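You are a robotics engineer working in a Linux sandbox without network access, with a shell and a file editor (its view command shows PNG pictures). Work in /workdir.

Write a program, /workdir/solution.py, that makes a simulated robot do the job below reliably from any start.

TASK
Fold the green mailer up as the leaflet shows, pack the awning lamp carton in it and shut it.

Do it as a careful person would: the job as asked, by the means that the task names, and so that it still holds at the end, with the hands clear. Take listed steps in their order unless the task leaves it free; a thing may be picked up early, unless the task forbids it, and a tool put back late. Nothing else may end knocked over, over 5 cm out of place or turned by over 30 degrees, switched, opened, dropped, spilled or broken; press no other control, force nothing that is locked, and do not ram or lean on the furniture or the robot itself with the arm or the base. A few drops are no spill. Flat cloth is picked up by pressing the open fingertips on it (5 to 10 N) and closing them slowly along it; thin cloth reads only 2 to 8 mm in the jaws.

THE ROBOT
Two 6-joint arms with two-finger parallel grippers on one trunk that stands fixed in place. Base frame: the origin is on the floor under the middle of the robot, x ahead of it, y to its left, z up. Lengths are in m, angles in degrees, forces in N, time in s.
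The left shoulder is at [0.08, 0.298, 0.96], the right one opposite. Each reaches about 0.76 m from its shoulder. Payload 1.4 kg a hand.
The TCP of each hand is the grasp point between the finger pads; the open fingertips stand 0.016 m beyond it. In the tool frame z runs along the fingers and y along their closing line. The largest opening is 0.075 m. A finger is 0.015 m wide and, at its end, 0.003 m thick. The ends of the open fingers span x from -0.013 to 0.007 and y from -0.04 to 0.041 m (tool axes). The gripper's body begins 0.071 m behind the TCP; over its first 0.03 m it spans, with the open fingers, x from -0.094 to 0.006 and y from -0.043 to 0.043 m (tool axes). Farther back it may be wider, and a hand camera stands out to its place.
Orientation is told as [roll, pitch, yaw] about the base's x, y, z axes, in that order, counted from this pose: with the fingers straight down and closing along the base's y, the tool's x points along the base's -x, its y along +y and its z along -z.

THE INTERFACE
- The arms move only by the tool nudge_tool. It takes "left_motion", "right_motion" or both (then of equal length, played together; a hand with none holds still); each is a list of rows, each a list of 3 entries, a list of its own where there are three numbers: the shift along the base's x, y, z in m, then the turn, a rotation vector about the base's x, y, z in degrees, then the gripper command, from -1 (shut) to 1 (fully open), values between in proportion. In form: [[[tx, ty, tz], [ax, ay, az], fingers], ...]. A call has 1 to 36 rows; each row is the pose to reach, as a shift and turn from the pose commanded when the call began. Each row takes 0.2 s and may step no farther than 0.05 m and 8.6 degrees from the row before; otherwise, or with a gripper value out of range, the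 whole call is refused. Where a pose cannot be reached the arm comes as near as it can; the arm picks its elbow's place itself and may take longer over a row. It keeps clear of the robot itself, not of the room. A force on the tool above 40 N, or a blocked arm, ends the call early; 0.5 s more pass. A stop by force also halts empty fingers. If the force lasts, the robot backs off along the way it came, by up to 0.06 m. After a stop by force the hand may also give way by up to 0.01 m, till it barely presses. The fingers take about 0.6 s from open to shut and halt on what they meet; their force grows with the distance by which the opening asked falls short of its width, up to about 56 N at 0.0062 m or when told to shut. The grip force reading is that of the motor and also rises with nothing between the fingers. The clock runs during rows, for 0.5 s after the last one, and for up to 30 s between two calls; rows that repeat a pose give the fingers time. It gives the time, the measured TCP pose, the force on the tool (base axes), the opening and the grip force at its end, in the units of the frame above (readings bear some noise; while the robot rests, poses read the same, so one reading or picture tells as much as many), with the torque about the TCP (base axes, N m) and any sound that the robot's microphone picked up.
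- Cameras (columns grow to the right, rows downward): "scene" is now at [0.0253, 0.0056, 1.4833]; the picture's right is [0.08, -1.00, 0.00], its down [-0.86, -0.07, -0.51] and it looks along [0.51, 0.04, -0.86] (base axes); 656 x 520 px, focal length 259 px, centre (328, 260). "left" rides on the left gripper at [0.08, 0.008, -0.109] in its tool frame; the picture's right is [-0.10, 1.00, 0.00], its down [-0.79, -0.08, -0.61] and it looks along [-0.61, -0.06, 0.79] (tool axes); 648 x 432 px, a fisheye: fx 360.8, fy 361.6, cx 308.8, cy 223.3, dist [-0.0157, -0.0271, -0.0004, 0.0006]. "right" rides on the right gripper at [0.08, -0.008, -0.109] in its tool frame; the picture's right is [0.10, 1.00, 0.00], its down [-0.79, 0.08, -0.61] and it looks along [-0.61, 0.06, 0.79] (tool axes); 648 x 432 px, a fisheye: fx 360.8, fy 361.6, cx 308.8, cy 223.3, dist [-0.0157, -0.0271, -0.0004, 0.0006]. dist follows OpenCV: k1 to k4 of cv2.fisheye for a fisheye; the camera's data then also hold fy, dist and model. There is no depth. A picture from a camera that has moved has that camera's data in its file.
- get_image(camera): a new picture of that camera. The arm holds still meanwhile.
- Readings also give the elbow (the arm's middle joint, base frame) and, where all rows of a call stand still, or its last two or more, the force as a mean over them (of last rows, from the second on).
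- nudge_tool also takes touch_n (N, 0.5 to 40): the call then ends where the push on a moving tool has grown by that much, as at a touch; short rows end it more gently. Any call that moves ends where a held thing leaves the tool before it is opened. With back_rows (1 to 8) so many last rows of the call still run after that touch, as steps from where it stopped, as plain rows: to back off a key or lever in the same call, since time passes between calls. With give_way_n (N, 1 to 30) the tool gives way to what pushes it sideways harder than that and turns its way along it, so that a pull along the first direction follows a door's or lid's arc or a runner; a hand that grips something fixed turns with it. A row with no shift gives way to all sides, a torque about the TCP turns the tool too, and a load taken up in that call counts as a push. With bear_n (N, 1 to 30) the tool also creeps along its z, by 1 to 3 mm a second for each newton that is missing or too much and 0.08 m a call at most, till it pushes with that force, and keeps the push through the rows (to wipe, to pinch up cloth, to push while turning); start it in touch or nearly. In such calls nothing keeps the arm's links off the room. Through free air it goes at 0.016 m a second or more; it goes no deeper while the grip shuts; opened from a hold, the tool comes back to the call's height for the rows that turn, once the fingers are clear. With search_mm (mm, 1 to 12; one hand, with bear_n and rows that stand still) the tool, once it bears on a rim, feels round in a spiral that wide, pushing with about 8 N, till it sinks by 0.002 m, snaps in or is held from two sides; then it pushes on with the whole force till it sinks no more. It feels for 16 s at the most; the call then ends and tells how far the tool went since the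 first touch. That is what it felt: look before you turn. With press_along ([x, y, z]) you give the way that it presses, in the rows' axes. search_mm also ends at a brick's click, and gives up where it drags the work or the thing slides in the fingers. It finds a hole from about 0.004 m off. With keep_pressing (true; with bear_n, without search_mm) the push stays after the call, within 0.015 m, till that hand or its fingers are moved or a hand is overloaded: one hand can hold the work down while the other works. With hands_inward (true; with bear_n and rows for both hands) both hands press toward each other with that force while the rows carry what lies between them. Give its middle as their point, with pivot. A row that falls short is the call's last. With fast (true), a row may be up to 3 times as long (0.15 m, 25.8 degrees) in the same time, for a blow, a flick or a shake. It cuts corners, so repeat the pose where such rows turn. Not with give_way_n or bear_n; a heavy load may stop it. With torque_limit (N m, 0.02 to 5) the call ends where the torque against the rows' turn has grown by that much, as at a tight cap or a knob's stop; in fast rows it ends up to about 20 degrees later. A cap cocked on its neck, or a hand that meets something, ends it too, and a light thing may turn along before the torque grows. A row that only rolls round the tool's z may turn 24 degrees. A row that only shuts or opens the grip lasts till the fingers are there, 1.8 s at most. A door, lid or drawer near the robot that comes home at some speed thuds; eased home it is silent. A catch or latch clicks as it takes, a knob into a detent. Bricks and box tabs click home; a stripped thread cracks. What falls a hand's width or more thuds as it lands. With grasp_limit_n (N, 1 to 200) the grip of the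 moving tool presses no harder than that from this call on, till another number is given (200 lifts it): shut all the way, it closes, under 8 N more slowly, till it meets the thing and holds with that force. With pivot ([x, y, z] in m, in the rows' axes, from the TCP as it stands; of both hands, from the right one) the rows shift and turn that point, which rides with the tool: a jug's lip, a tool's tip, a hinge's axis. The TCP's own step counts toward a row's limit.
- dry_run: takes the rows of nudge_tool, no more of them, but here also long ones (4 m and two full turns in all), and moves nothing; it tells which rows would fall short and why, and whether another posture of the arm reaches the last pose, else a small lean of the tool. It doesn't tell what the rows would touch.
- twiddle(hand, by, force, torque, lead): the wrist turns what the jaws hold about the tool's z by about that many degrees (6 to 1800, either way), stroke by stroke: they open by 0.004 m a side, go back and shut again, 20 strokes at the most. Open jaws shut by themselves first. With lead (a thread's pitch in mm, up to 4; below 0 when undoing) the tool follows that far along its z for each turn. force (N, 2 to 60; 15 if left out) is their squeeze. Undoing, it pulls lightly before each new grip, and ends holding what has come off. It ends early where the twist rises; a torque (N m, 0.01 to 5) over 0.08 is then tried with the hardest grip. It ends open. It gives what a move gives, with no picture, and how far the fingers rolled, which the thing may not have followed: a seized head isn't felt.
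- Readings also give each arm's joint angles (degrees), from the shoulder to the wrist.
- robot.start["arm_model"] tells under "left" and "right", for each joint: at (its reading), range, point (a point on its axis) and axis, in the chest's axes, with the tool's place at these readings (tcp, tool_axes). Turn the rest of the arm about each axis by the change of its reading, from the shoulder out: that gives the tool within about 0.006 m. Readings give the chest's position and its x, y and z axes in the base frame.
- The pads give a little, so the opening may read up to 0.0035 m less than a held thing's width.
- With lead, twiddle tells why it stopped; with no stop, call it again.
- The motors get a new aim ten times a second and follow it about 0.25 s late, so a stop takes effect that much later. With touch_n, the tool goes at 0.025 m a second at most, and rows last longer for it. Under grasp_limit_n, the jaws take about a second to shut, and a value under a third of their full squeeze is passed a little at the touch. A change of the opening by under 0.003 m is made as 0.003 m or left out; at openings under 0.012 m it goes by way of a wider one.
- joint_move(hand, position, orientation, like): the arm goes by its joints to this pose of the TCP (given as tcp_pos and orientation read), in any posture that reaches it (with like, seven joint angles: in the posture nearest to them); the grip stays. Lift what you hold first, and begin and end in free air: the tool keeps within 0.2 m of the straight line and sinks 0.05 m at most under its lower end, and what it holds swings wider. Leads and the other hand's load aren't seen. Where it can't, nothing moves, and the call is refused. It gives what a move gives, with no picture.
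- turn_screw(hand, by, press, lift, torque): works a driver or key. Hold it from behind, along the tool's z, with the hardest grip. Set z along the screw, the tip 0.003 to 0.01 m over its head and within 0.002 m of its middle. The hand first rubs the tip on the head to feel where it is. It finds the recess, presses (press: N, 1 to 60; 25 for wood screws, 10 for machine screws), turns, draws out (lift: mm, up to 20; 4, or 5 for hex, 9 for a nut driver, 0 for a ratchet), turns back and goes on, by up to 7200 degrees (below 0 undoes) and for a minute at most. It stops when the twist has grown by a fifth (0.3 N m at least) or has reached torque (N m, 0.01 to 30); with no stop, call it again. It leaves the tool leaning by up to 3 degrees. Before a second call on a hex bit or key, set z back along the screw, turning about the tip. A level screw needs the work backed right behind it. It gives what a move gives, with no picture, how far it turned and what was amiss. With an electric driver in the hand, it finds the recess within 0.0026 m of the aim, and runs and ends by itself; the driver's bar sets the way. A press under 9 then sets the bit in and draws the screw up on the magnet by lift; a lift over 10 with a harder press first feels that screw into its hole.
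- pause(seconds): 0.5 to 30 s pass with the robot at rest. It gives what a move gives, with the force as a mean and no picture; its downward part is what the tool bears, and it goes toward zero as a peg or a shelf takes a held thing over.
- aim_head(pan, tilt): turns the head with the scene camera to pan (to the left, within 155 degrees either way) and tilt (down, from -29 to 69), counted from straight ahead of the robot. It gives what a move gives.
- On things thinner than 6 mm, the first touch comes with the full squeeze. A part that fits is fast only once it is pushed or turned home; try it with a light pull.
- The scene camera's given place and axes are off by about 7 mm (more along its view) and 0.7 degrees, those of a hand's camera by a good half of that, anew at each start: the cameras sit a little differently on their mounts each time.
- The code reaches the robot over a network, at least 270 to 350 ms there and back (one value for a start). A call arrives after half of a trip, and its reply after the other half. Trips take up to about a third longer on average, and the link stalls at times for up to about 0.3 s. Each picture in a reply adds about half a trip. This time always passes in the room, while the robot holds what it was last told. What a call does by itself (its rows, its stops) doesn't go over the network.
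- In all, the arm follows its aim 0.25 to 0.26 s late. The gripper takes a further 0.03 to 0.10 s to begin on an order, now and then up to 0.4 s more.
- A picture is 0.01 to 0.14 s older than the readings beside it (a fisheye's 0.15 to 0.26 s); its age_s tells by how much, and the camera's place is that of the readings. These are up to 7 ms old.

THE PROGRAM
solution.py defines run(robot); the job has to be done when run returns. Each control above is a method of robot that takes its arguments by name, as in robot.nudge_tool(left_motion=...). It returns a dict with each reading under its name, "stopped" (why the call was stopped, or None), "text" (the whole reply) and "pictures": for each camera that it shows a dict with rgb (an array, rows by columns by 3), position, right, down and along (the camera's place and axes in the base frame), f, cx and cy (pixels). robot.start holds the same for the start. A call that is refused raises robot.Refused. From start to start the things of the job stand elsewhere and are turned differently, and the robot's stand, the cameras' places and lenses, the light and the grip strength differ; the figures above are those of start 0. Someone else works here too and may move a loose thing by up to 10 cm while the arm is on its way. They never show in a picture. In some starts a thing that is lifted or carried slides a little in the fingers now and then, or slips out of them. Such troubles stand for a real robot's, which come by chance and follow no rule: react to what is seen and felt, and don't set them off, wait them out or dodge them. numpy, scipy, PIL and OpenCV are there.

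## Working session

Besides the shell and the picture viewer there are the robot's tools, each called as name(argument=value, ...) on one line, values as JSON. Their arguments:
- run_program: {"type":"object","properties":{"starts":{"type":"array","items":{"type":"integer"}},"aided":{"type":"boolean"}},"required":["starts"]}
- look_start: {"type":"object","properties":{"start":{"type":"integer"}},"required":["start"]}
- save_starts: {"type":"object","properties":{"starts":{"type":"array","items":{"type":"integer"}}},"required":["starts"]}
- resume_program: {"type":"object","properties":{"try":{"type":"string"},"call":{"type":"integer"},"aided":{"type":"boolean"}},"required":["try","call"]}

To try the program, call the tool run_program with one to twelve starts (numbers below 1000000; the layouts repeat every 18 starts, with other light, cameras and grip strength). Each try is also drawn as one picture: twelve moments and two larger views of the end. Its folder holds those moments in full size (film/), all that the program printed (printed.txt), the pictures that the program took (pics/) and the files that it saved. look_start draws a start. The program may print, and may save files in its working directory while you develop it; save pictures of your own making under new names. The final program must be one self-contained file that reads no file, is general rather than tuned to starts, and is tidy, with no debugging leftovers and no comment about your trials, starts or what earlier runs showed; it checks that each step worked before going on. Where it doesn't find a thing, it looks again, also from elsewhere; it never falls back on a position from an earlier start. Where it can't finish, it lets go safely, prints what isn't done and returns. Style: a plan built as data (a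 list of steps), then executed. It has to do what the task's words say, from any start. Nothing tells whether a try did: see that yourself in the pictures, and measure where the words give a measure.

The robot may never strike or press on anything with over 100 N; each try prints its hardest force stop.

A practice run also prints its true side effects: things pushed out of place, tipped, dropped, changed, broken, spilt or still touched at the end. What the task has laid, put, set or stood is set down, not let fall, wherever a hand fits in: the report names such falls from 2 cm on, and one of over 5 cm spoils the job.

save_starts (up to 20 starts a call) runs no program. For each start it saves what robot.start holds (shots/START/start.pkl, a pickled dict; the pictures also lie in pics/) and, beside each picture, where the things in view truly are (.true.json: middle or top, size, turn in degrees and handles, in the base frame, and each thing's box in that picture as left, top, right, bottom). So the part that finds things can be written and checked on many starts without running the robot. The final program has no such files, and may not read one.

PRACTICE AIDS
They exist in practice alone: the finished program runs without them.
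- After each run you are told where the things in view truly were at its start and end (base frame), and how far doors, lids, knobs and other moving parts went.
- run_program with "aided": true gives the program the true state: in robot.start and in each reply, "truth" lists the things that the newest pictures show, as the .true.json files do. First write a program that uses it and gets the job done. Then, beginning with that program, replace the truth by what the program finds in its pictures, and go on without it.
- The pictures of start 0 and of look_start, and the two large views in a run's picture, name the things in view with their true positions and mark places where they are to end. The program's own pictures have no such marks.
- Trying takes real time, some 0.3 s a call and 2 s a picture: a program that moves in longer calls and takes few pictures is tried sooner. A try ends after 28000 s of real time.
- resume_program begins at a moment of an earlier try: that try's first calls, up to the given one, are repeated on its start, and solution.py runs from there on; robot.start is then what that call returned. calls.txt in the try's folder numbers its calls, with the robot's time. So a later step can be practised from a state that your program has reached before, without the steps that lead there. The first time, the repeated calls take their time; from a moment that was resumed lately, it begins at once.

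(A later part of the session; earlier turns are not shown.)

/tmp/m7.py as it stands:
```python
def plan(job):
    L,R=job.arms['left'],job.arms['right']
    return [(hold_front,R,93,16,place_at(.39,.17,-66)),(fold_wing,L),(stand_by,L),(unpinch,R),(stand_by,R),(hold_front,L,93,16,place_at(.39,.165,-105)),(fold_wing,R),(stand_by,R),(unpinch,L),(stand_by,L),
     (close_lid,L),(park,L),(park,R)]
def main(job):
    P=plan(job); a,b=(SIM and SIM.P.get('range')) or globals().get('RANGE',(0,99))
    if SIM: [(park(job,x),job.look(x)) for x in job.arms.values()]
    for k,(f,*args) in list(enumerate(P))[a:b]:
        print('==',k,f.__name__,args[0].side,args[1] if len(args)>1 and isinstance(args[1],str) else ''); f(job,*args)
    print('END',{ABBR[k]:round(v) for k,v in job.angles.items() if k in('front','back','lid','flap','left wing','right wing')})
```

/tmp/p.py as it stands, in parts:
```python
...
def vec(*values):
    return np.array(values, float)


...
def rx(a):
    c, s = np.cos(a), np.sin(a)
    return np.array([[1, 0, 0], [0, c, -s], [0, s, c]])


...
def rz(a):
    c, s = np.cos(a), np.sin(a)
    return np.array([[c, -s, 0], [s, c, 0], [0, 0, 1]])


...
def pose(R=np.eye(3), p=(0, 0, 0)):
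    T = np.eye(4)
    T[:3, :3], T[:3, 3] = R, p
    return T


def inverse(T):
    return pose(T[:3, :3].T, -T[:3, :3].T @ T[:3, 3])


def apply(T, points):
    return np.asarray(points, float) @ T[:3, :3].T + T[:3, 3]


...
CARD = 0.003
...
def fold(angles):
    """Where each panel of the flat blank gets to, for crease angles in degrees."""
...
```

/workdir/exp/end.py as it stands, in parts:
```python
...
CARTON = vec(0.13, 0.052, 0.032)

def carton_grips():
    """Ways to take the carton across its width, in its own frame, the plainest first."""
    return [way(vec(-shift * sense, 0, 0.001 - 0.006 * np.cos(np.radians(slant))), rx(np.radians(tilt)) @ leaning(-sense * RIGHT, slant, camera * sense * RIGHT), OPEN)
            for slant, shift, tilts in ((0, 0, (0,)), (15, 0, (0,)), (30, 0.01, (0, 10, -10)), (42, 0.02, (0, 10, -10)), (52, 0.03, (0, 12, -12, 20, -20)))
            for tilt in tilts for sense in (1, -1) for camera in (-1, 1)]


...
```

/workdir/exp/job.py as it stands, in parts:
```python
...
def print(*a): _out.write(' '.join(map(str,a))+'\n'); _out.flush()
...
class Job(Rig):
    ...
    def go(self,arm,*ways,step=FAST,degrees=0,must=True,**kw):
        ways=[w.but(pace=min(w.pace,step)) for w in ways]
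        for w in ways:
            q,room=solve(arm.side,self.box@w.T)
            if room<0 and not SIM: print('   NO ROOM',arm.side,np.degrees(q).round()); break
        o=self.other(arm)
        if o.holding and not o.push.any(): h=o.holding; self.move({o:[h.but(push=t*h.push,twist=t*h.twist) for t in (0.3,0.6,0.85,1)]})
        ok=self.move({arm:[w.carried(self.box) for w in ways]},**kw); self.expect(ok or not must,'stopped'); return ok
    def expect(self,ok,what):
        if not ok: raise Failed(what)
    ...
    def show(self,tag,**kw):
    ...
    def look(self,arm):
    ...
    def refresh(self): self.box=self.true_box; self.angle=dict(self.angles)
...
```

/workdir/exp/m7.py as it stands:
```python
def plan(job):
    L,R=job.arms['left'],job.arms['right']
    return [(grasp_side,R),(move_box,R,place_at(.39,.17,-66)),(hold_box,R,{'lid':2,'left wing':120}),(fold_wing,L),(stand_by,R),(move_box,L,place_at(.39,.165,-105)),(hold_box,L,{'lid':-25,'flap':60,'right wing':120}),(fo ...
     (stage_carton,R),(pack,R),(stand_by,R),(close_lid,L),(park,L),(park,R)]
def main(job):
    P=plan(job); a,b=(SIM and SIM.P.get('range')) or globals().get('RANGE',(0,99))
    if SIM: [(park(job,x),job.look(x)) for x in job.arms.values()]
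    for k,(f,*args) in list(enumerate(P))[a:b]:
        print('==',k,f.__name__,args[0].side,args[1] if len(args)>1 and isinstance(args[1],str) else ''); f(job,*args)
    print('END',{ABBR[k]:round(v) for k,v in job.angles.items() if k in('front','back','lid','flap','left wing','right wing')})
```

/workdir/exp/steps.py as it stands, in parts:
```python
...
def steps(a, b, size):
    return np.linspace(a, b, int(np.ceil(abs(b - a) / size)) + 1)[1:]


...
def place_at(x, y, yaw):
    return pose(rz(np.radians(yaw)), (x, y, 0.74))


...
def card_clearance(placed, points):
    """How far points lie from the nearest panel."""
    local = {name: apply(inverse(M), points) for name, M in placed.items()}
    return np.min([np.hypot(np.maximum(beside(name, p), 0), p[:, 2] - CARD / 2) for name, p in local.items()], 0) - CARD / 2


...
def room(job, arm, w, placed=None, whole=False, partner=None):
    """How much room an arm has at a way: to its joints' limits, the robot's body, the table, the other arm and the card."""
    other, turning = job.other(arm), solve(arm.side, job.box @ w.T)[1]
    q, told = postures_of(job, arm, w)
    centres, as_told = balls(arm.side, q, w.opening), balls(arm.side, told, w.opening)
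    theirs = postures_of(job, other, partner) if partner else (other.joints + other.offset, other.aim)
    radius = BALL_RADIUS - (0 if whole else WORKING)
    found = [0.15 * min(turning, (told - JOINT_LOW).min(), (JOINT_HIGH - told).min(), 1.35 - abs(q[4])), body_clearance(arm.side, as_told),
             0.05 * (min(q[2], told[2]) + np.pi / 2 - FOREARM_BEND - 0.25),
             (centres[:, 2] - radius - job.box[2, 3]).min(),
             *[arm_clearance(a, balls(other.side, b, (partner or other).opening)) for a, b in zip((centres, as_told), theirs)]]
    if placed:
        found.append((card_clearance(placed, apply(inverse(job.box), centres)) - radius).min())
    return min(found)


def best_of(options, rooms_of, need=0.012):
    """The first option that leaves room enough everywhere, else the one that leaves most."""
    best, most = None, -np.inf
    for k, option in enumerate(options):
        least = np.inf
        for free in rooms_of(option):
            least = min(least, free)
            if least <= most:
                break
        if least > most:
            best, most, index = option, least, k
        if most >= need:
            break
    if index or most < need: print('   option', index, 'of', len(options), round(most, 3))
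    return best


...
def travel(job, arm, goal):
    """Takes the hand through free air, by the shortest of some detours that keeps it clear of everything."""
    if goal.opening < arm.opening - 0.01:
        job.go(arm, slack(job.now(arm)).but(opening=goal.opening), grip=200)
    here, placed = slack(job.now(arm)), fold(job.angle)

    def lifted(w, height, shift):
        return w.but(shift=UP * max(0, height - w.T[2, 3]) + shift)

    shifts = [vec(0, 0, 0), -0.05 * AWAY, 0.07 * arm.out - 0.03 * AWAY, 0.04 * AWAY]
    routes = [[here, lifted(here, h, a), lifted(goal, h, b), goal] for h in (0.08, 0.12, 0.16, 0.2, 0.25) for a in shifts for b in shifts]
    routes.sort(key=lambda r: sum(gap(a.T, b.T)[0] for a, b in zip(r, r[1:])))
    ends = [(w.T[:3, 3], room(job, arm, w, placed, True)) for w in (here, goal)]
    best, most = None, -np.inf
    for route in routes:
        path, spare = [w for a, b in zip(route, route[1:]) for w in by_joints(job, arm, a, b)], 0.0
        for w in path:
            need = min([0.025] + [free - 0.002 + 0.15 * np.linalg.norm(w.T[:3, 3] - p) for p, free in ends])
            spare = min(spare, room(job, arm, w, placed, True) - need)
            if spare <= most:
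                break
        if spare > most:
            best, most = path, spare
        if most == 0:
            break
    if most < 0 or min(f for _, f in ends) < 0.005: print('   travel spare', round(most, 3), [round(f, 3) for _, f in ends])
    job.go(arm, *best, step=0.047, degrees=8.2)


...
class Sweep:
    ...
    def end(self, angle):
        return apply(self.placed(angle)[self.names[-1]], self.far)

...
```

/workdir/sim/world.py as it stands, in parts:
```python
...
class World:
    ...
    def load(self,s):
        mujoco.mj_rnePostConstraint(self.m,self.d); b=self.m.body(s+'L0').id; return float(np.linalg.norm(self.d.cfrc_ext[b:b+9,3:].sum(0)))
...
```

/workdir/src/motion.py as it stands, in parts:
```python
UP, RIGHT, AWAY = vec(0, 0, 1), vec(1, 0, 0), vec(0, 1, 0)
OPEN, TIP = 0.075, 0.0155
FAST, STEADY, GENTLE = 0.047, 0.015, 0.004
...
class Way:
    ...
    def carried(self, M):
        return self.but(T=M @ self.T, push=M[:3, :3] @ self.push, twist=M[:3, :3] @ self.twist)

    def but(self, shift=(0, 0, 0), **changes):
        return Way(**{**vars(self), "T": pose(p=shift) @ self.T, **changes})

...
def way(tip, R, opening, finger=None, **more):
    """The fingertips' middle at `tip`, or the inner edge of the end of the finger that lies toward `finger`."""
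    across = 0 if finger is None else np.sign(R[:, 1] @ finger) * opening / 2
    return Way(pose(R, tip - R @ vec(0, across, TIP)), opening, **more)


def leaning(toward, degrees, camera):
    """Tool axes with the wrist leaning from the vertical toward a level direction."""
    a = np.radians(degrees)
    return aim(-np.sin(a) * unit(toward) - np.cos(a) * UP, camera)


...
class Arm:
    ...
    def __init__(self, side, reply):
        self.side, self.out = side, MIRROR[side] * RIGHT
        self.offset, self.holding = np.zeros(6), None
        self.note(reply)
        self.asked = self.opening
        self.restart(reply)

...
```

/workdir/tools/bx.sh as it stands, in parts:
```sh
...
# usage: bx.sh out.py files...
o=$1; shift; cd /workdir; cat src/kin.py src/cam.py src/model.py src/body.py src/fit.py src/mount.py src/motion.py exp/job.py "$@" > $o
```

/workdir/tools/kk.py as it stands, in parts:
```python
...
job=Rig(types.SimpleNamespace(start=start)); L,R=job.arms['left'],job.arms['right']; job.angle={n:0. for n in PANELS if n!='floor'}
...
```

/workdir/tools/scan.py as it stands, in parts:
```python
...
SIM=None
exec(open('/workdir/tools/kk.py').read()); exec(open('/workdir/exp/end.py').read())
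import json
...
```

```bash
cd /workdir; python3 - <<'E'
s=open('exp/end.py').read()
a=s.index("def carton_grips(")
s=s[:a]+'''CARTON_POINTS = np.array([(x, y, z) for x in (-1, -0.5, 0, 0.5, 1) for y in (-1, 1) for z in (-1, 1)]) * CARTON / 2


def carton_grip(slant, shift, camera):
    """A hand across the carton's width, in the carton's frame. The wrist lies toward its -x, the camera toward `camera`."""
    return way(vec(shift, 0, 0.002 - 0.008 * np.cos(np.radians(slant))), leaning(-RIGHT, slant, camera * RIGHT), OPEN)


UPRIGHT_GRIPS = [(0, 0.022, 1), (0, 0.01, 1), (12, -0.022, -1), (12, -0.01, -1), (12, 0.02, 1)]
SLANTED_GRIPS = [(0, 0, 1), (15, 0, 1), (15, 0, -1), (30, -0.01, -1), (30, -0.01, 1), (42, -0.02, -1), (42, -0.02, 1), (52, -0.03, 1)]
HALF_TURNS = [pose(rz(a)) for a in (0, np.pi)]


def carton_move(job, arm, grips, goals, skews=((0, 0),), need=0.012):
    """Ways at which a hand takes the carton and sets it down, and how much room it has there.
    The jaws may be tilted and turned a little against the carton, which then settles in them."""
    placed, found = fold(job.angle), []

    def roomy(w, opening):
        return min(room(job, arm, w.but(shift=h * UP, opening=opening), placed) for h in (0, 0.06))

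    for grip in (carton_grip(*g) for g in grips):
        takes = [grip.carried(inverse(job.box) @ job.carton @ H @ pose(rz(np.radians(b)) @ rx(np.radians(a)))) for a, b in skews for H in HALF_TURNS]
        sets = [grip.carried(inverse(job.box) @ goal @ H) for goal in goals for H in HALF_TURNS]
        take, put = (best_of(ways, lambda w: [roomy(w, opening)], need) for ways, opening in ((takes, OPEN), (sets, 0.062)))
        found.append((min(roomy(take, OPEN), roomy(put, 0.062)), grip, take, put))
        if found[-1][0] >= need:
            break
    return max(found, key=lambda f: f[0])


def move_carton(job, arm, move):
    """Takes the carton and sets it down."""
    _, grip, take, put = move
    take = take.carried(inverse(job.carton) @ job.box)
    travel(job, arm, take.carried(inverse(job.box) @ job.carton).but(shift=0.06 * UP))
    job.look(arm)
    take = take.carried(inverse(job.box) @ job.carton)
    job.go(arm, take.but(shift=0.03 * UP), take, step=0.012)
    job.go(arm, *[take.but(opening=0)] * 3, grip=9)
    job.expect(arm.opening > 0.045, 'carton')
    job.show('taken')
    job.go(arm, take.but(shift=0.06 * UP, opening=0), step=0.02)
    arm.load = apply(inverse(grip.T), CARTON_POINTS)
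    travel(job, arm, put.but(shift=0.085 * UP, opening=0))
    job.expect(arm.opening > 0.045, 'carton')
    job.go(arm, put.but(shift=0.012 * UP, opening=0), put.but(push=-UP, pace=GENTLE, opening=0), step=0.015)
    job.show('set')
    arm.load = None
    job.go(arm, *[put.but(opening=0.062)] * 2, put.but(opening=0.062, shift=0.06 * UP), grip=200, step=0.02)
    job.show('left')
    print('   carton', (1e3 * (inverse(job.true_box) @ job.carton)[:3, 3]).round())


def packing(job, arm):
    return carton_move(job, arm, UPRIGHT_GRIPS, [job.box @ pose(p=(0, v, CARD + CARTON[2] / 2)) for v in (-0.004, -0.01)], need=0.008)


def staging(job, arm):
    goals = [job.box @ pose(rz(np.radians(a)), (*(0.24 * arm.out)[:2], CARTON[2] / 2)) for a in (90, 60, 120, 30, 150, 0)]
    for skews in ([(0, 0)], [(0, b) for b in (-15, 15)], [(a, b) for a in (-12, 12) for b in (-15, 15)], [(a, b) for a in (-20, 20) for b in (-22, 22)]):
        move = carton_move(job, arm, SLANTED_GRIPS, goals, skews)
        if move[0] > 0.008:
            break
    print('   staging', round(move[0], 3), skews[-1], np.degrees(np.arccos(-move[1].T[2, 2])).round())
    return move


def pack(job, arm):
    job.refresh()
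    if packing(job, arm)[0] < 0.003:
        move_carton(job, arm, staging(job, arm))
    print('   packing', round(packing(job, arm)[0], 3))
    move_carton(job, arm, packing(job, arm))
'''
open('exp/end.py','w').write(s)
s=open('exp/steps.py').read()
s=s.replace("""    return min(found)


def best_of""","""    if placed and arm.load is not None:
        found.append(min(card_clearance(placed, apply(w.T, arm.load)).min() + 0.005, apply(w.T, arm.load)[:, 2].min()))
    return min(found)


def best_of""")
s=s.replace("    if index or most < need: print('   option'","    if (index or most < need) and len(options) > 14: print('   option'")
s=s.replace("    if goal.opening < arm.opening - 0.01:","    if goal.opening < arm.opening - 0.01 and arm.load is None:")
open('exp/steps.py','w').write(s)
s=open('src/motion.py').read()
s=s.replace("self.offset, self.holding = np.zeros(6), None","self.offset, self.holding, self.load = np.zeros(6), None, None")
open('src/motion.py','w').write(s)
s=open('exp/m7.py').read()
s=s.replace("(stage_carton,R),","")
open('exp/m7.py','w').write(s)
E
cat > /tmp/s.py <<'E'
SIM=None
exec(open('/workdir/tools/kk.py').read()); exec(open('/workdir/exp/end.py').read())
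import json
job.box=place_at(.39,.17,-106); job.angle={**job.angle,**json.load(open('/workdir/sim/states.json'))['c'],'back':84}; L.joints=L.aim; R.joints=R.aim
for i,(x,y,a) in enumerate([(.582,-.269,-59),(.488,-.597,157),(.614,-.012,179),(.63,-.025,-13),(.738,-.245,-81),(.522,-.092,15),(.536,-.078,-94),(.774,-.127,-43),(.669,-.167,47),(.645,-.24,-47),(.519,.036,37),(.482,-.116,-83),(.543,.039,-152),(.704,-.133,59),(.602,-.141,173),(.728,-.151,116),(.633,-.252,-169),(.653,-.022,143)]):
    job.carton=pose(rz(np.radians(a)),(x,y,.756)); print(i,round(packing(job,R)[0],3),end=' '); staging(job,R)
E
time python3 /tmp/s.py
```

```text
0 -0.057    staging 0.013 (0, 0) 0.0
1 -0.057    staging 0.02 (0, 0) 15.0
2 -0.109    staging 0.02 (0, 0) 42.0
3 -0.109    staging 0.013 (0, 0) 42.0
4 -0.235    staging -0.055 (20, 22) 42.0
5 -0.057    staging 0.027 (0, 0) 15.0
6 -0.057    staging 0.02 (0, 0) 15.0
7 -0.261    staging -0.049 (20, 22) 42.0
8 -0.109    staging 0.02 (0, 0) 42.0
9 -0.091    staging 0.02 (0, 0) 42.0
10 -0.057    staging 0.01 (0, 15) 30.0
11 -0.057    staging 0.032 (0, 0) 0.0
12 -0.077    staging 0.016 (0, 15) 30.0
13 -0.143    staging 0.02 (12, 15) 42.0
14 -0.057    staging 0.033 (0, 0) 30.0
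15 -0.224    staging -0.013 (20, 22) 42.0
16 -0.059    staging 0.032 (0, 0) 30.0
17 -0.156    staging 0.012 (12, 15) 42.0
real	0m7.445s
user	0m7.509s
sys	0m0.088s
```

```bash
cd /workdir; ls; wc -l src/*.py exp/job.py exp/steps.py exp/end.py exp/m6.py exp/m7.py; cat exp/m6.py; cat exp/m7.py
```

```text
exp
out
pics
runs
shots
sim
solution.py
src
start0
tools
   38 src/body.py
   35 src/cam.py
  128 src/fit.py
  133 src/kin.py
   67 src/model.py
  139 src/motion.py
   48 src/mount.py
   82 exp/job.py
  621 exp/steps.py
  248 exp/end.py
   25 exp/m6.py
   10 exp/m7.py
 1574 total
def leave(job,arm): let_go(job,arm); park(job,arm)
def plan(job):
    s=job.memo.setdefault('side','left' if job.box[1,3]>0 else 'right'); L=job.arms[s]; R=job.other(L); o=L.out; m=MIRROR[s]; t=R.side
    if 'variant' not in job.memo: job.memo['variant']=SIM.P.get('variant',0) if SIM else int(job.robot.start['pictures']['scene']['f']*10)%2
    W=(SIM and SIM.P.get('W')) or globals().get('WORK',(0.41,0.17,-90)); W=(W[0],-m*W[1],W[2] if m<0 else -180-W[2]); W1=(job.memo.setdefault('x1',min(W[0],max(0.295,job.box[0,3]))),*W[1:])
    across=[(b,l,b) for l in (25,35,45) for b in (90,70,50,30)]
    def flap(a): g=MIRROR[a.side]; return (sweep,a,a.side+' outer',(g*0.158,-0.005),(g*0.238,-0.005),slanted(leaning(a.out,45,-AWAY),range(8,41,4)),92,(a.side+' top',a.side+' inner'))
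    def front_ear(a): g=MIRROR[a.side]; return (sweep,a,a.side+' front ear',(g*0.15,-0.095),(g*0.166,-0.095),[(leaning(k*a.out-AWAY,l,c),leaning(a.out,l,c)) for l in (20,30) for k in (2.5,1.2) for c in (a.out-0.5*AWAY,a.out,a.out-AWAY)],168)
    def back_ear(a): g=MIRROR[a.side]; return (sweep,a,a.side+' back ear',(g*0.147,0.093),(g*0.1665,0.093),slanted(leaning(a.out,40,-AWAY),range(0,41,4)),170)
    def back_ear_up(a): g=MIRROR[a.side]; return (sweep,a,a.side+' back ear',(g*0.147,0.105),(g*0.1665,0.105),[leaning(-AWAY+k*a.out,l,-AWAY+c*a.out) for l in (25,35) for k in (0,0.5) for c in (0,1,5)],168)
    def holder(a,u=0.05,v=-0.015,f=14): return (hold,a,u*a.out+v*AWAY,across,f)
    return [(park,R),(pry,L,s+' inner'),(drag,L,s+' inner',place_at(*W1)),                                  #0..2
      (pry,L,s+' back ear'),(pry,L,t+' back ear'),(pry,L,t+' inner'),(stand_by,L),                          #3..6
      holder(R,0.03,0.05),back_ear(L),(stand_by,R),holder(L,0.02,0.05),back_ear(R),(stand_by,L),            #7..12
      holder(R,0.05,-0.03),(raise_back,L,False),(raise_back,L,False,30),(leave,R),                          #13..16
      (drag,L,s+' inner',place_at(*W)),                                        #17
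      (raise_front,R),   #18
      (stand_by,R),(let_go,L),(hold_front,L),front_ear(R),flap(R),(stand_by,R),(unpinch,L),(stand_by,L),(hold_front,R),front_ear(L),flap(L),  #19..29
      (raise_back,L,True),(set_front,R),(roll,R,True),  #30..32
      (unpinch,L),(roll,L,False),(park,L),(unpinch,R),(park,R)]
def main(job):
    P=plan(job); a,b=(SIM and SIM.P.get('range')) or globals().get('RANGE',(0,99))
    if SIM and a>0: [(park(job,x),job.look(x)) for x in job.arms.values()]
    for k,(f,*args) in list(enumerate(P))[a:b]:
        print('==',k,f.__name__,args[0].side,args[1] if len(args)>1 and isinstance(args[1],str) else ''); f(job,*args)
def plan(job):
    L,R=job.arms['left'],job.arms['right']
    return [(grasp_side,R),(move_box,R,place_at(.39,.17,-66)),(hold_box,R,{'lid':2,'left wing':120}),(fold_wing,L),(stand_by,R),(move_box,L,place_at(.39,.165,-105)),(hold_box,L,{'lid':-25,'flap':60,'right wing':120}),(fold_flap,R),(fold_wing,R),(stand_by,R),(stand_by,L),
     (pack,R),(stand_by,R),(close_lid,L),(park,L),(park,R)]
def main(job):
    P=plan(job); a,b=(SIM and SIM.P.get('range')) or globals().get('RANGE',(0,99))
    if SIM: [(park(job,x),job.look(x)) for x in job.arms.values()]
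    for k,(f,*args) in list(enumerate(P))[a:b]:
        print('==',k,f.__name__,args[0].side,args[1] if len(args)>1 and isinstance(args[1],str) else ''); f(job,*args)
    print('END',{ABBR[k]:round(v) for k,v in job.angles.items() if k in('front','back','lid','flap','left wing','right wing')})
```

```bash
cd /workdir; cat exp/end.py
```

```text
def fold_flap(job, arm, to=118):
    """Pinches the tuck flap by its corner and turns it over, while the lid leans back."""
    job.refresh()
    start = dict(job.angle)

    def angles(t, option):
        return {**start, "flap": start["flap"] + t * (to - start["flap"]), "lid": start["lid"] + t * (option[0] - start["lid"])}

    def at(t, option, loaded=True):
        now, slant = angles(t, option), np.radians(option[1])
        placed, pointing = fold(now), -np.cos(slant) * AWAY - np.sin(slant) * arm.out
        tip = apply(placed["flap"], 0.066 * arm.out + vec(0, 0.292, CARD / 2))
        flap, lid = (loaded * spring(name, now[name], start[name]) for name in ("flap", "lid"))
        push = placed["lid"][:3, 2] * (lid - flap) / (FLAP_V - LID_V)
        return way(tip, placed["flap"][:3, :3] @ aim(pointing, option[2] * np.cross(pointing, UP)), 0, push=push,
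                   twist=flap * RIGHT + np.cross((crease("flap", now)[0] - tip) * (0, 1, 1), push))

    options = [(lid, slant, camera) for lid in (-15, -22, -30) for slant in (70, 55, 80) for camera in (-1, 1)]
    option = first_with_room(job, arm, options, lambda o: [
        (along(at(0, o), -0.07).but(opening=0.036), {}), *[(at(t, o), angles(t, o)) for t in (1, 0.5, 0)]], 0.018)
    print('   flap', option)
    pinch(job, arm, at(0, option, False))
    job.go(arm, *[at(t, option) for t in steps(0, 1, 0.05)], step=0.015)
    job.show('folded')
    job.go(arm, *[at(t, option, False) for t in steps(1, (rest_after(to) - start["flap"]) / (to - start["flap"]), 0.06)], step=0.015)
    unpinch(job, arm)


def fold_wing(job, arm, wait=10):
    """One finger turns a wing from behind; then the other gets behind the lid, and they squeeze the two together."""
    job.refresh()
    name, start = arm.side + " wing", dict(job.angle)

    def angles(angle):
        return {**start, name: angle, "lid": start["lid"] + np.interp(angle, (0, 25, 60, 85, 105), (0, 11, 11, 6, 0))}

    def at(angle, option, loaded=True):
        lean, camera, turned = option
        placed = fold(angles(angle))
        a, behind_lid = np.radians(turned * np.interp(angle, (120, 165), (1, 0))), -placed["lid"][:3, 2]
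        down = -placed["lid"][:3, 1]
        level = np.cos(a) * arm.out + np.sin(a) * behind_lid
        R = aim(np.cos(np.radians(lean)) * down - np.sin(np.radians(lean)) * level, camera * down - 0 * level)
        touch = apply(placed[name], (WING_U + np.interp(angle, (0, 90, 140), (0.04, 0.04, 0.034))) * arm.out + 0.205 * AWAY)
        normal = placed[name][:3, 2]
        across = R[:, 1] * np.sign(R[:, 1] @ behind_lid)
        tip = touch - normal * max(0, (FINGER_END * (1, np.sign(R[:, 1] @ -across), 1) @ R.T @ normal).max())
        to_lid = apply(inverse(placed["lid"]), tip)[2] / (across @ behind_lid)
        opening = np.clip(to_lid + np.interp(angle, (85, 100, 120), (0.03, 0.008, 0)), 0.008, OPEN) if angle > 85 else OPEN
        push = loaded * spring(name, angle, start[name]) / 0.04 * normal
        return way(tip, R, opening, -behind_lid, push=push - (angle > 100) * (push @ behind_lid) * behind_lid)

    options = [(lean, camera, turned) for turned in (15, 8, 0) for lean in (80, 70, 60, 50, 40) for camera in (1, -1)]
    option = first_with_room(job, arm, options, lambda o: [
        (at(start[name], o).but(shift=0.03 * arm.out + 0.012 * AWAY), {}), *[(at(a, o), angles(a)) for a in (170, 130, 90, 45)]])
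    print('   wing', option)
    first = at(start[name], option, False).but(shift=0.012 * AWAY)
    travel(job, arm, first.but(shift=0.04 * arm.out))
    job.look(arm)
    job.go(arm, first, *[at(a, option) for a in steps(start[name], 100, 8)], step=0.012, grip=25)
    job.show('turned')
    job.go(arm, *[at(a, option) for a in steps(100, 165, 6)], *[at(170, option, False).but(opening=0)] * 3, step=0.012)
    job.show('squeezed')
    job.expect(0.003 < arm.opening < 0.016, 'wing')
    job.note(job.robot.pause(seconds=wait))
    free = at(85, option, False)
    job.go(arm, *[at(a, option, False) for a in steps(170, 85, 12)], free.but(shift=0.03 * arm.out), step=0.015, grip=200)
    job.show('left')


FINGER_END = np.array([(x, y, 0) for x in (-0.0076, 0.006) for y in (0, 0.0025)])


def close_lid(job, arm, half=45, turned=52, entered=70):
    """One finger presses on the tuck flap and so lowers the lid, while the second keeps it from springing up. The other hand
    backs the box up, and the flap is turned in behind the front wall. At last the lid is pressed home.
    The lid's slope counts from upright."""
    job.refresh()
    start, helper = dict(job.angle), job.other(arm)
    first, rest = start["lid"] + start["back"] - 90, start["flap"]

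    def angles(slope):
        return {**start, "lid": slope + 90 - start["back"], "flap": np.interp(slope, (first, 15, half, turned), (rest, rest + 8, rest + 12, PP['tuck']))}

    def axes(lean, option):
        return aim(about(vec(0, 0, 0), RIGHT, lean)[:3, :3] @ -UP - np.tan(np.radians(option[2])) * arm.out, arm.out)

    def at(slope, option, loaded=True):
        now = angles(slope)
        placed = fold(now)
        R = axes(np.clip(slope + now["flap"] / 2 - 90, np.interp(slope, (10, 45), (option[1], 5)), 30), option)
        front = apply(placed["flap"], option[0] * arm.out + (FLAP_V + 0.034) * AWAY)
        span = (0.002 + apply(inverse(placed["lid"]), front)[2]) / abs(R[:, 1] @ placed["lid"][:3, 2])
        levers = [np.cross(RIGHT, front - crease(name, now)[0]) for name in ("lid", "flap")]
        push = np.linalg.solve([*levers, RIGHT], [spring(name, now[name], start[name]) for name in ("lid", "flap")] + [0])
        return way(front, R, span if slope >= half else at(half, option).opening, -AWAY, push=loaded * push, pace=0.008)

    def pressing(slope, force):
        M = fold(angles(slope))["lid"]
        return way(apply(M, option[0] * arm.out + (FLAP_V - 0.025) * AWAY), axes(np.interp(slope, (entered, 85), (28, 10)), option), 0.06, AWAY, push=force * M[:3, 2], pace=GENTLE)

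    def backing(option, posture):
        tip = apply(fold(start)["back"], option[0] * arm.out + posture[2] * helper.out + vec(0, HALF_V + 0.05, -0.006))
        return way(tip, leaning(np.sin(np.radians(posture[0])) * helper.out - np.cos(np.radians(posture[0])) * AWAY, posture[1], helper.out), 0)

    def rooms_of(both):
        yield room(job, helper, backing(*both).but(push=-6 * AWAY), partner=at(turned, both[0]).but(shift=0.012 * AWAY)) - 0.004
        yield from (room(job, helper, backing(*both).but(shift=h * (UP + 0.5 * AWAY)), fold(angles(half)), partner=at(half, both[0])) for h in (0, 0.05))
        yield from (room(job, arm, at(a, both[0]), fold(angles(a))) for a in (first, entered, turned, 30))

    option, posture = best_of([((u, lean, slant), (bearing, slope, aside)) for aside in (0.005, 0.014) for u in (-0.02, -0.035) for lean, slant in ((14, 18), (22, 18), (14, 28), (22, 28))
                               for bearing in (120, 110, 130) for slope in (45, 55)], rooms_of)
    print('   close', option, posture)
    above, stop = at(first, option, False), backing(option, posture)
    travel(job, arm, above.but(shift=0.03 * UP, pace=FAST))
    job.look(arm)
    job.go(arm, above.but(shift=0.008 * UP), *[at(a, option) for a in steps(first, half, 3)], grip=200)
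    job.show('lowered')
    job.refresh()
    travel(job, helper, stop.but(shift=0.05 * UP + 0.025 * AWAY))
    job.look(helper)
    job.go(helper, stop.but(shift=0.012 * AWAY), stop, step=0.008)
    job.show('backs')

    def backed(*ways):
        paths = {arm: ways, helper: [stop.but(push=-max(0, w.push[1] + 0.1 * (w.push[2] - 1.2)) * AWAY) for w in ways]}
        job.expect(job.move({a: [w.carried(job.box) for w in path] for a, path in paths.items()}), 'stopped')

    backed(*[at(a, option) for a in steps(half, turned, 0.5)])
    job.show('turned')
    backed(*[at(a, option) for a in steps(turned, entered, 1)])
    job.show('entered')
    backed(*[pressing(entered + 1, 3)] * 2)
    job.go(arm, *[pressing(a, 4) for a in steps(entered + 1, 90, 2)], pressing(90, 8))
    job.show('shut')
    job.go(helper, stop.but(shift=0.012 * AWAY), stop.but(shift=0.06 * UP + 0.025 * AWAY))
    job.note(job.robot.pause(seconds=30))
    job.go(arm, pressing(90, 0), pressing(90, 0).but(shift=0.06 * UP, pace=FAST))
    job.show('left')


def hold_box(job, arm, later, force=16):
    """Presses the floor of the finished box down, clear of where the lid and its wings get to."""
    job.refresh()
    w = first_with_room(job, arm, [holding(job, arm, 0.015 * arm.out + v * AWAY, (b, lean, b + c), force) for v in (-0.018, -0.01, -0.002)
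                                   for lean in (28, 22) for b in (25, 50, 70) for c in (-30, 0, 30)], lambda w: [(w, later), (slack(w).but(shift=0.08 * UP), {})], 0.012)
    travel(job, arm, slack(w).but(shift=0.08 * UP))
    job.look(arm)
    bear_down(job, arm, w)


def move_box(job, arm, goal):
    """Draws the finished box to a place by the wall that the hand has, or else by its front wall."""
    if arm.opening > 0.015:
        hold_front(job, arm, 90, 0)
    arm.holding = None
    job.go(arm, job.now(arm).but(push=-2 * UP))
    shift_to(job, arm, goal)
    unpinch(job, arm)


def grasp_side(job,arm):
    job.refresh()
    w = way(0.105 * arm.out + vec(0, -0.012, 0.02), leaning(arm.out, 0, -AWAY) @ ry(-np.radians(20)), 0)
    travel(job, arm, along(w, -0.07).but(opening=0.036))
    job.look(arm)
    job.go(arm, w.but(opening=0.036), w, w, w, grip=200)


CARTON = vec(0.13, 0.052, 0.032)


CARTON_POINTS = np.array([(x, y, z) for x in (-1, -0.5, 0, 0.5, 1) for y in (-1, 1) for z in (-1, 1)]) * CARTON / 2


def carton_grip(slant, shift, camera):
    """A hand across the carton's width, in the carton's frame. The wrist lies toward its -x, the camera toward `camera`."""
    return way(vec(shift, 0, 0.002 - 0.008 * np.cos(np.radians(slant))), leaning(-RIGHT, slant, camera * RIGHT), OPEN)


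UPRIGHT_GRIPS = [(0, 0.022, 1), (0, 0.01, 1), (12, -0.022, -1), (12, -0.01, -1), (12, 0.02, 1)]
SLANTED_GRIPS = [(0, 0, 1), (15, 0, 1), (15, 0, -1), (30, -0.01, -1), (30, -0.01, 1), (42, -0.02, -1), (42, -0.02, 1), (52, -0.03, 1)]
HALF_TURNS = [pose(rz(a)) for a in (0, np.pi)]


def carton_move(job, arm, grips, goals, skews=((0, 0),), need=0.012):
    """Ways at which a hand takes the carton and sets it down, and how much room it has there.
    The jaws may be tilted and turned a little against the carton, which then settles in them."""
    placed, found = fold(job.angle), []

    def roomy(w, opening):
        return min(room(job, arm, w.but(shift=h * UP, opening=opening), placed) for h in (0, 0.06))

    for grip in (carton_grip(*g) for g in grips):
        takes = [grip.carried(inverse(job.box) @ job.carton @ H @ pose(rz(np.radians(b)) @ rx(np.radians(a)))) for a, b in skews for H in HALF_TURNS]
        sets = [grip.carried(inverse(job.box) @ goal @ H) for goal in goals for H in HALF_TURNS]
        take, put = (best_of(ways, lambda w: [roomy(w, opening)], need) for ways, opening in ((takes, OPEN), (sets, 0.062)))
        found.append((min(roomy(take, OPEN), roomy(put, 0.062)), grip, take, put))
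        if found[-1][0] >= need:
            break
    return max(found, key=lambda f: f[0])


def move_carton(job, arm, move):
    """Takes the carton and sets it down."""
    _, grip, take, put = move
    take = take.carried(inverse(job.carton) @ job.box)
    travel(job, arm, take.carried(inverse(job.box) @ job.carton).but(shift=0.06 * UP))
    job.look(arm)
    take = take.carried(inverse(job.box) @ job.carton)
    job.go(arm, take.but(shift=0.03 * UP), take, step=0.012)
    job.go(arm, *[take.but(opening=0)] * 3, grip=9)
    job.expect(arm.opening > 0.045, 'carton')
    job.show('taken')
    job.go(arm, take.but(shift=0.06 * UP, opening=0), step=0.02)
    arm.load = apply(inverse(grip.T), CARTON_POINTS)
    travel(job, arm, put.but(shift=0.085 * UP, opening=0))
    job.expect(arm.opening > 0.045, 'carton')
    job.go(arm, put.but(shift=0.012 * UP, opening=0), put.but(push=-UP, pace=GENTLE, opening=0), step=0.015)
    job.show('set')
    arm.load = None
    job.go(arm, *[put.but(opening=0.062)] * 2, put.but(opening=0.062, shift=0.06 * UP), grip=200, step=0.02)
    job.show('left')
    print('   carton', (1e3 * (inverse(job.true_box) @ job.carton)[:3, 3]).round())


def packing(job, arm):
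    return carton_move(job, arm, UPRIGHT_GRIPS, [job.box @ pose(p=(0, v, CARD + CARTON[2] / 2)) for v in (-0.004, -0.01)], need=0.008)


def staging(job, arm):
    goals = [job.box @ pose(rz(np.radians(a)), (*(0.24 * arm.out)[:2], CARTON[2] / 2)) for a in (90, 60, 120, 30, 150, 0)]
    for skews in ([(0, 0)], [(0, b) for b in (-15, 15)], [(a, b) for a in (-12, 12) for b in (-15, 15)], [(a, b) for a in (-20, 20) for b in (-22, 22)]):
        move = carton_move(job, arm, SLANTED_GRIPS, goals, skews)
        if move[0] > 0.008:
            break
    print('   staging', round(move[0], 3), skews[-1], np.degrees(np.arccos(-move[1].T[2, 2])).round())
    return move


def pack(job, arm):
    job.refresh()
    if packing(job, arm)[0] < 0.003:
        move_carton(job, arm, staging(job, arm))
    print('   packing', round(packing(job, arm)[0], 3))
    move_carton(job, arm, packing(job, arm))
```

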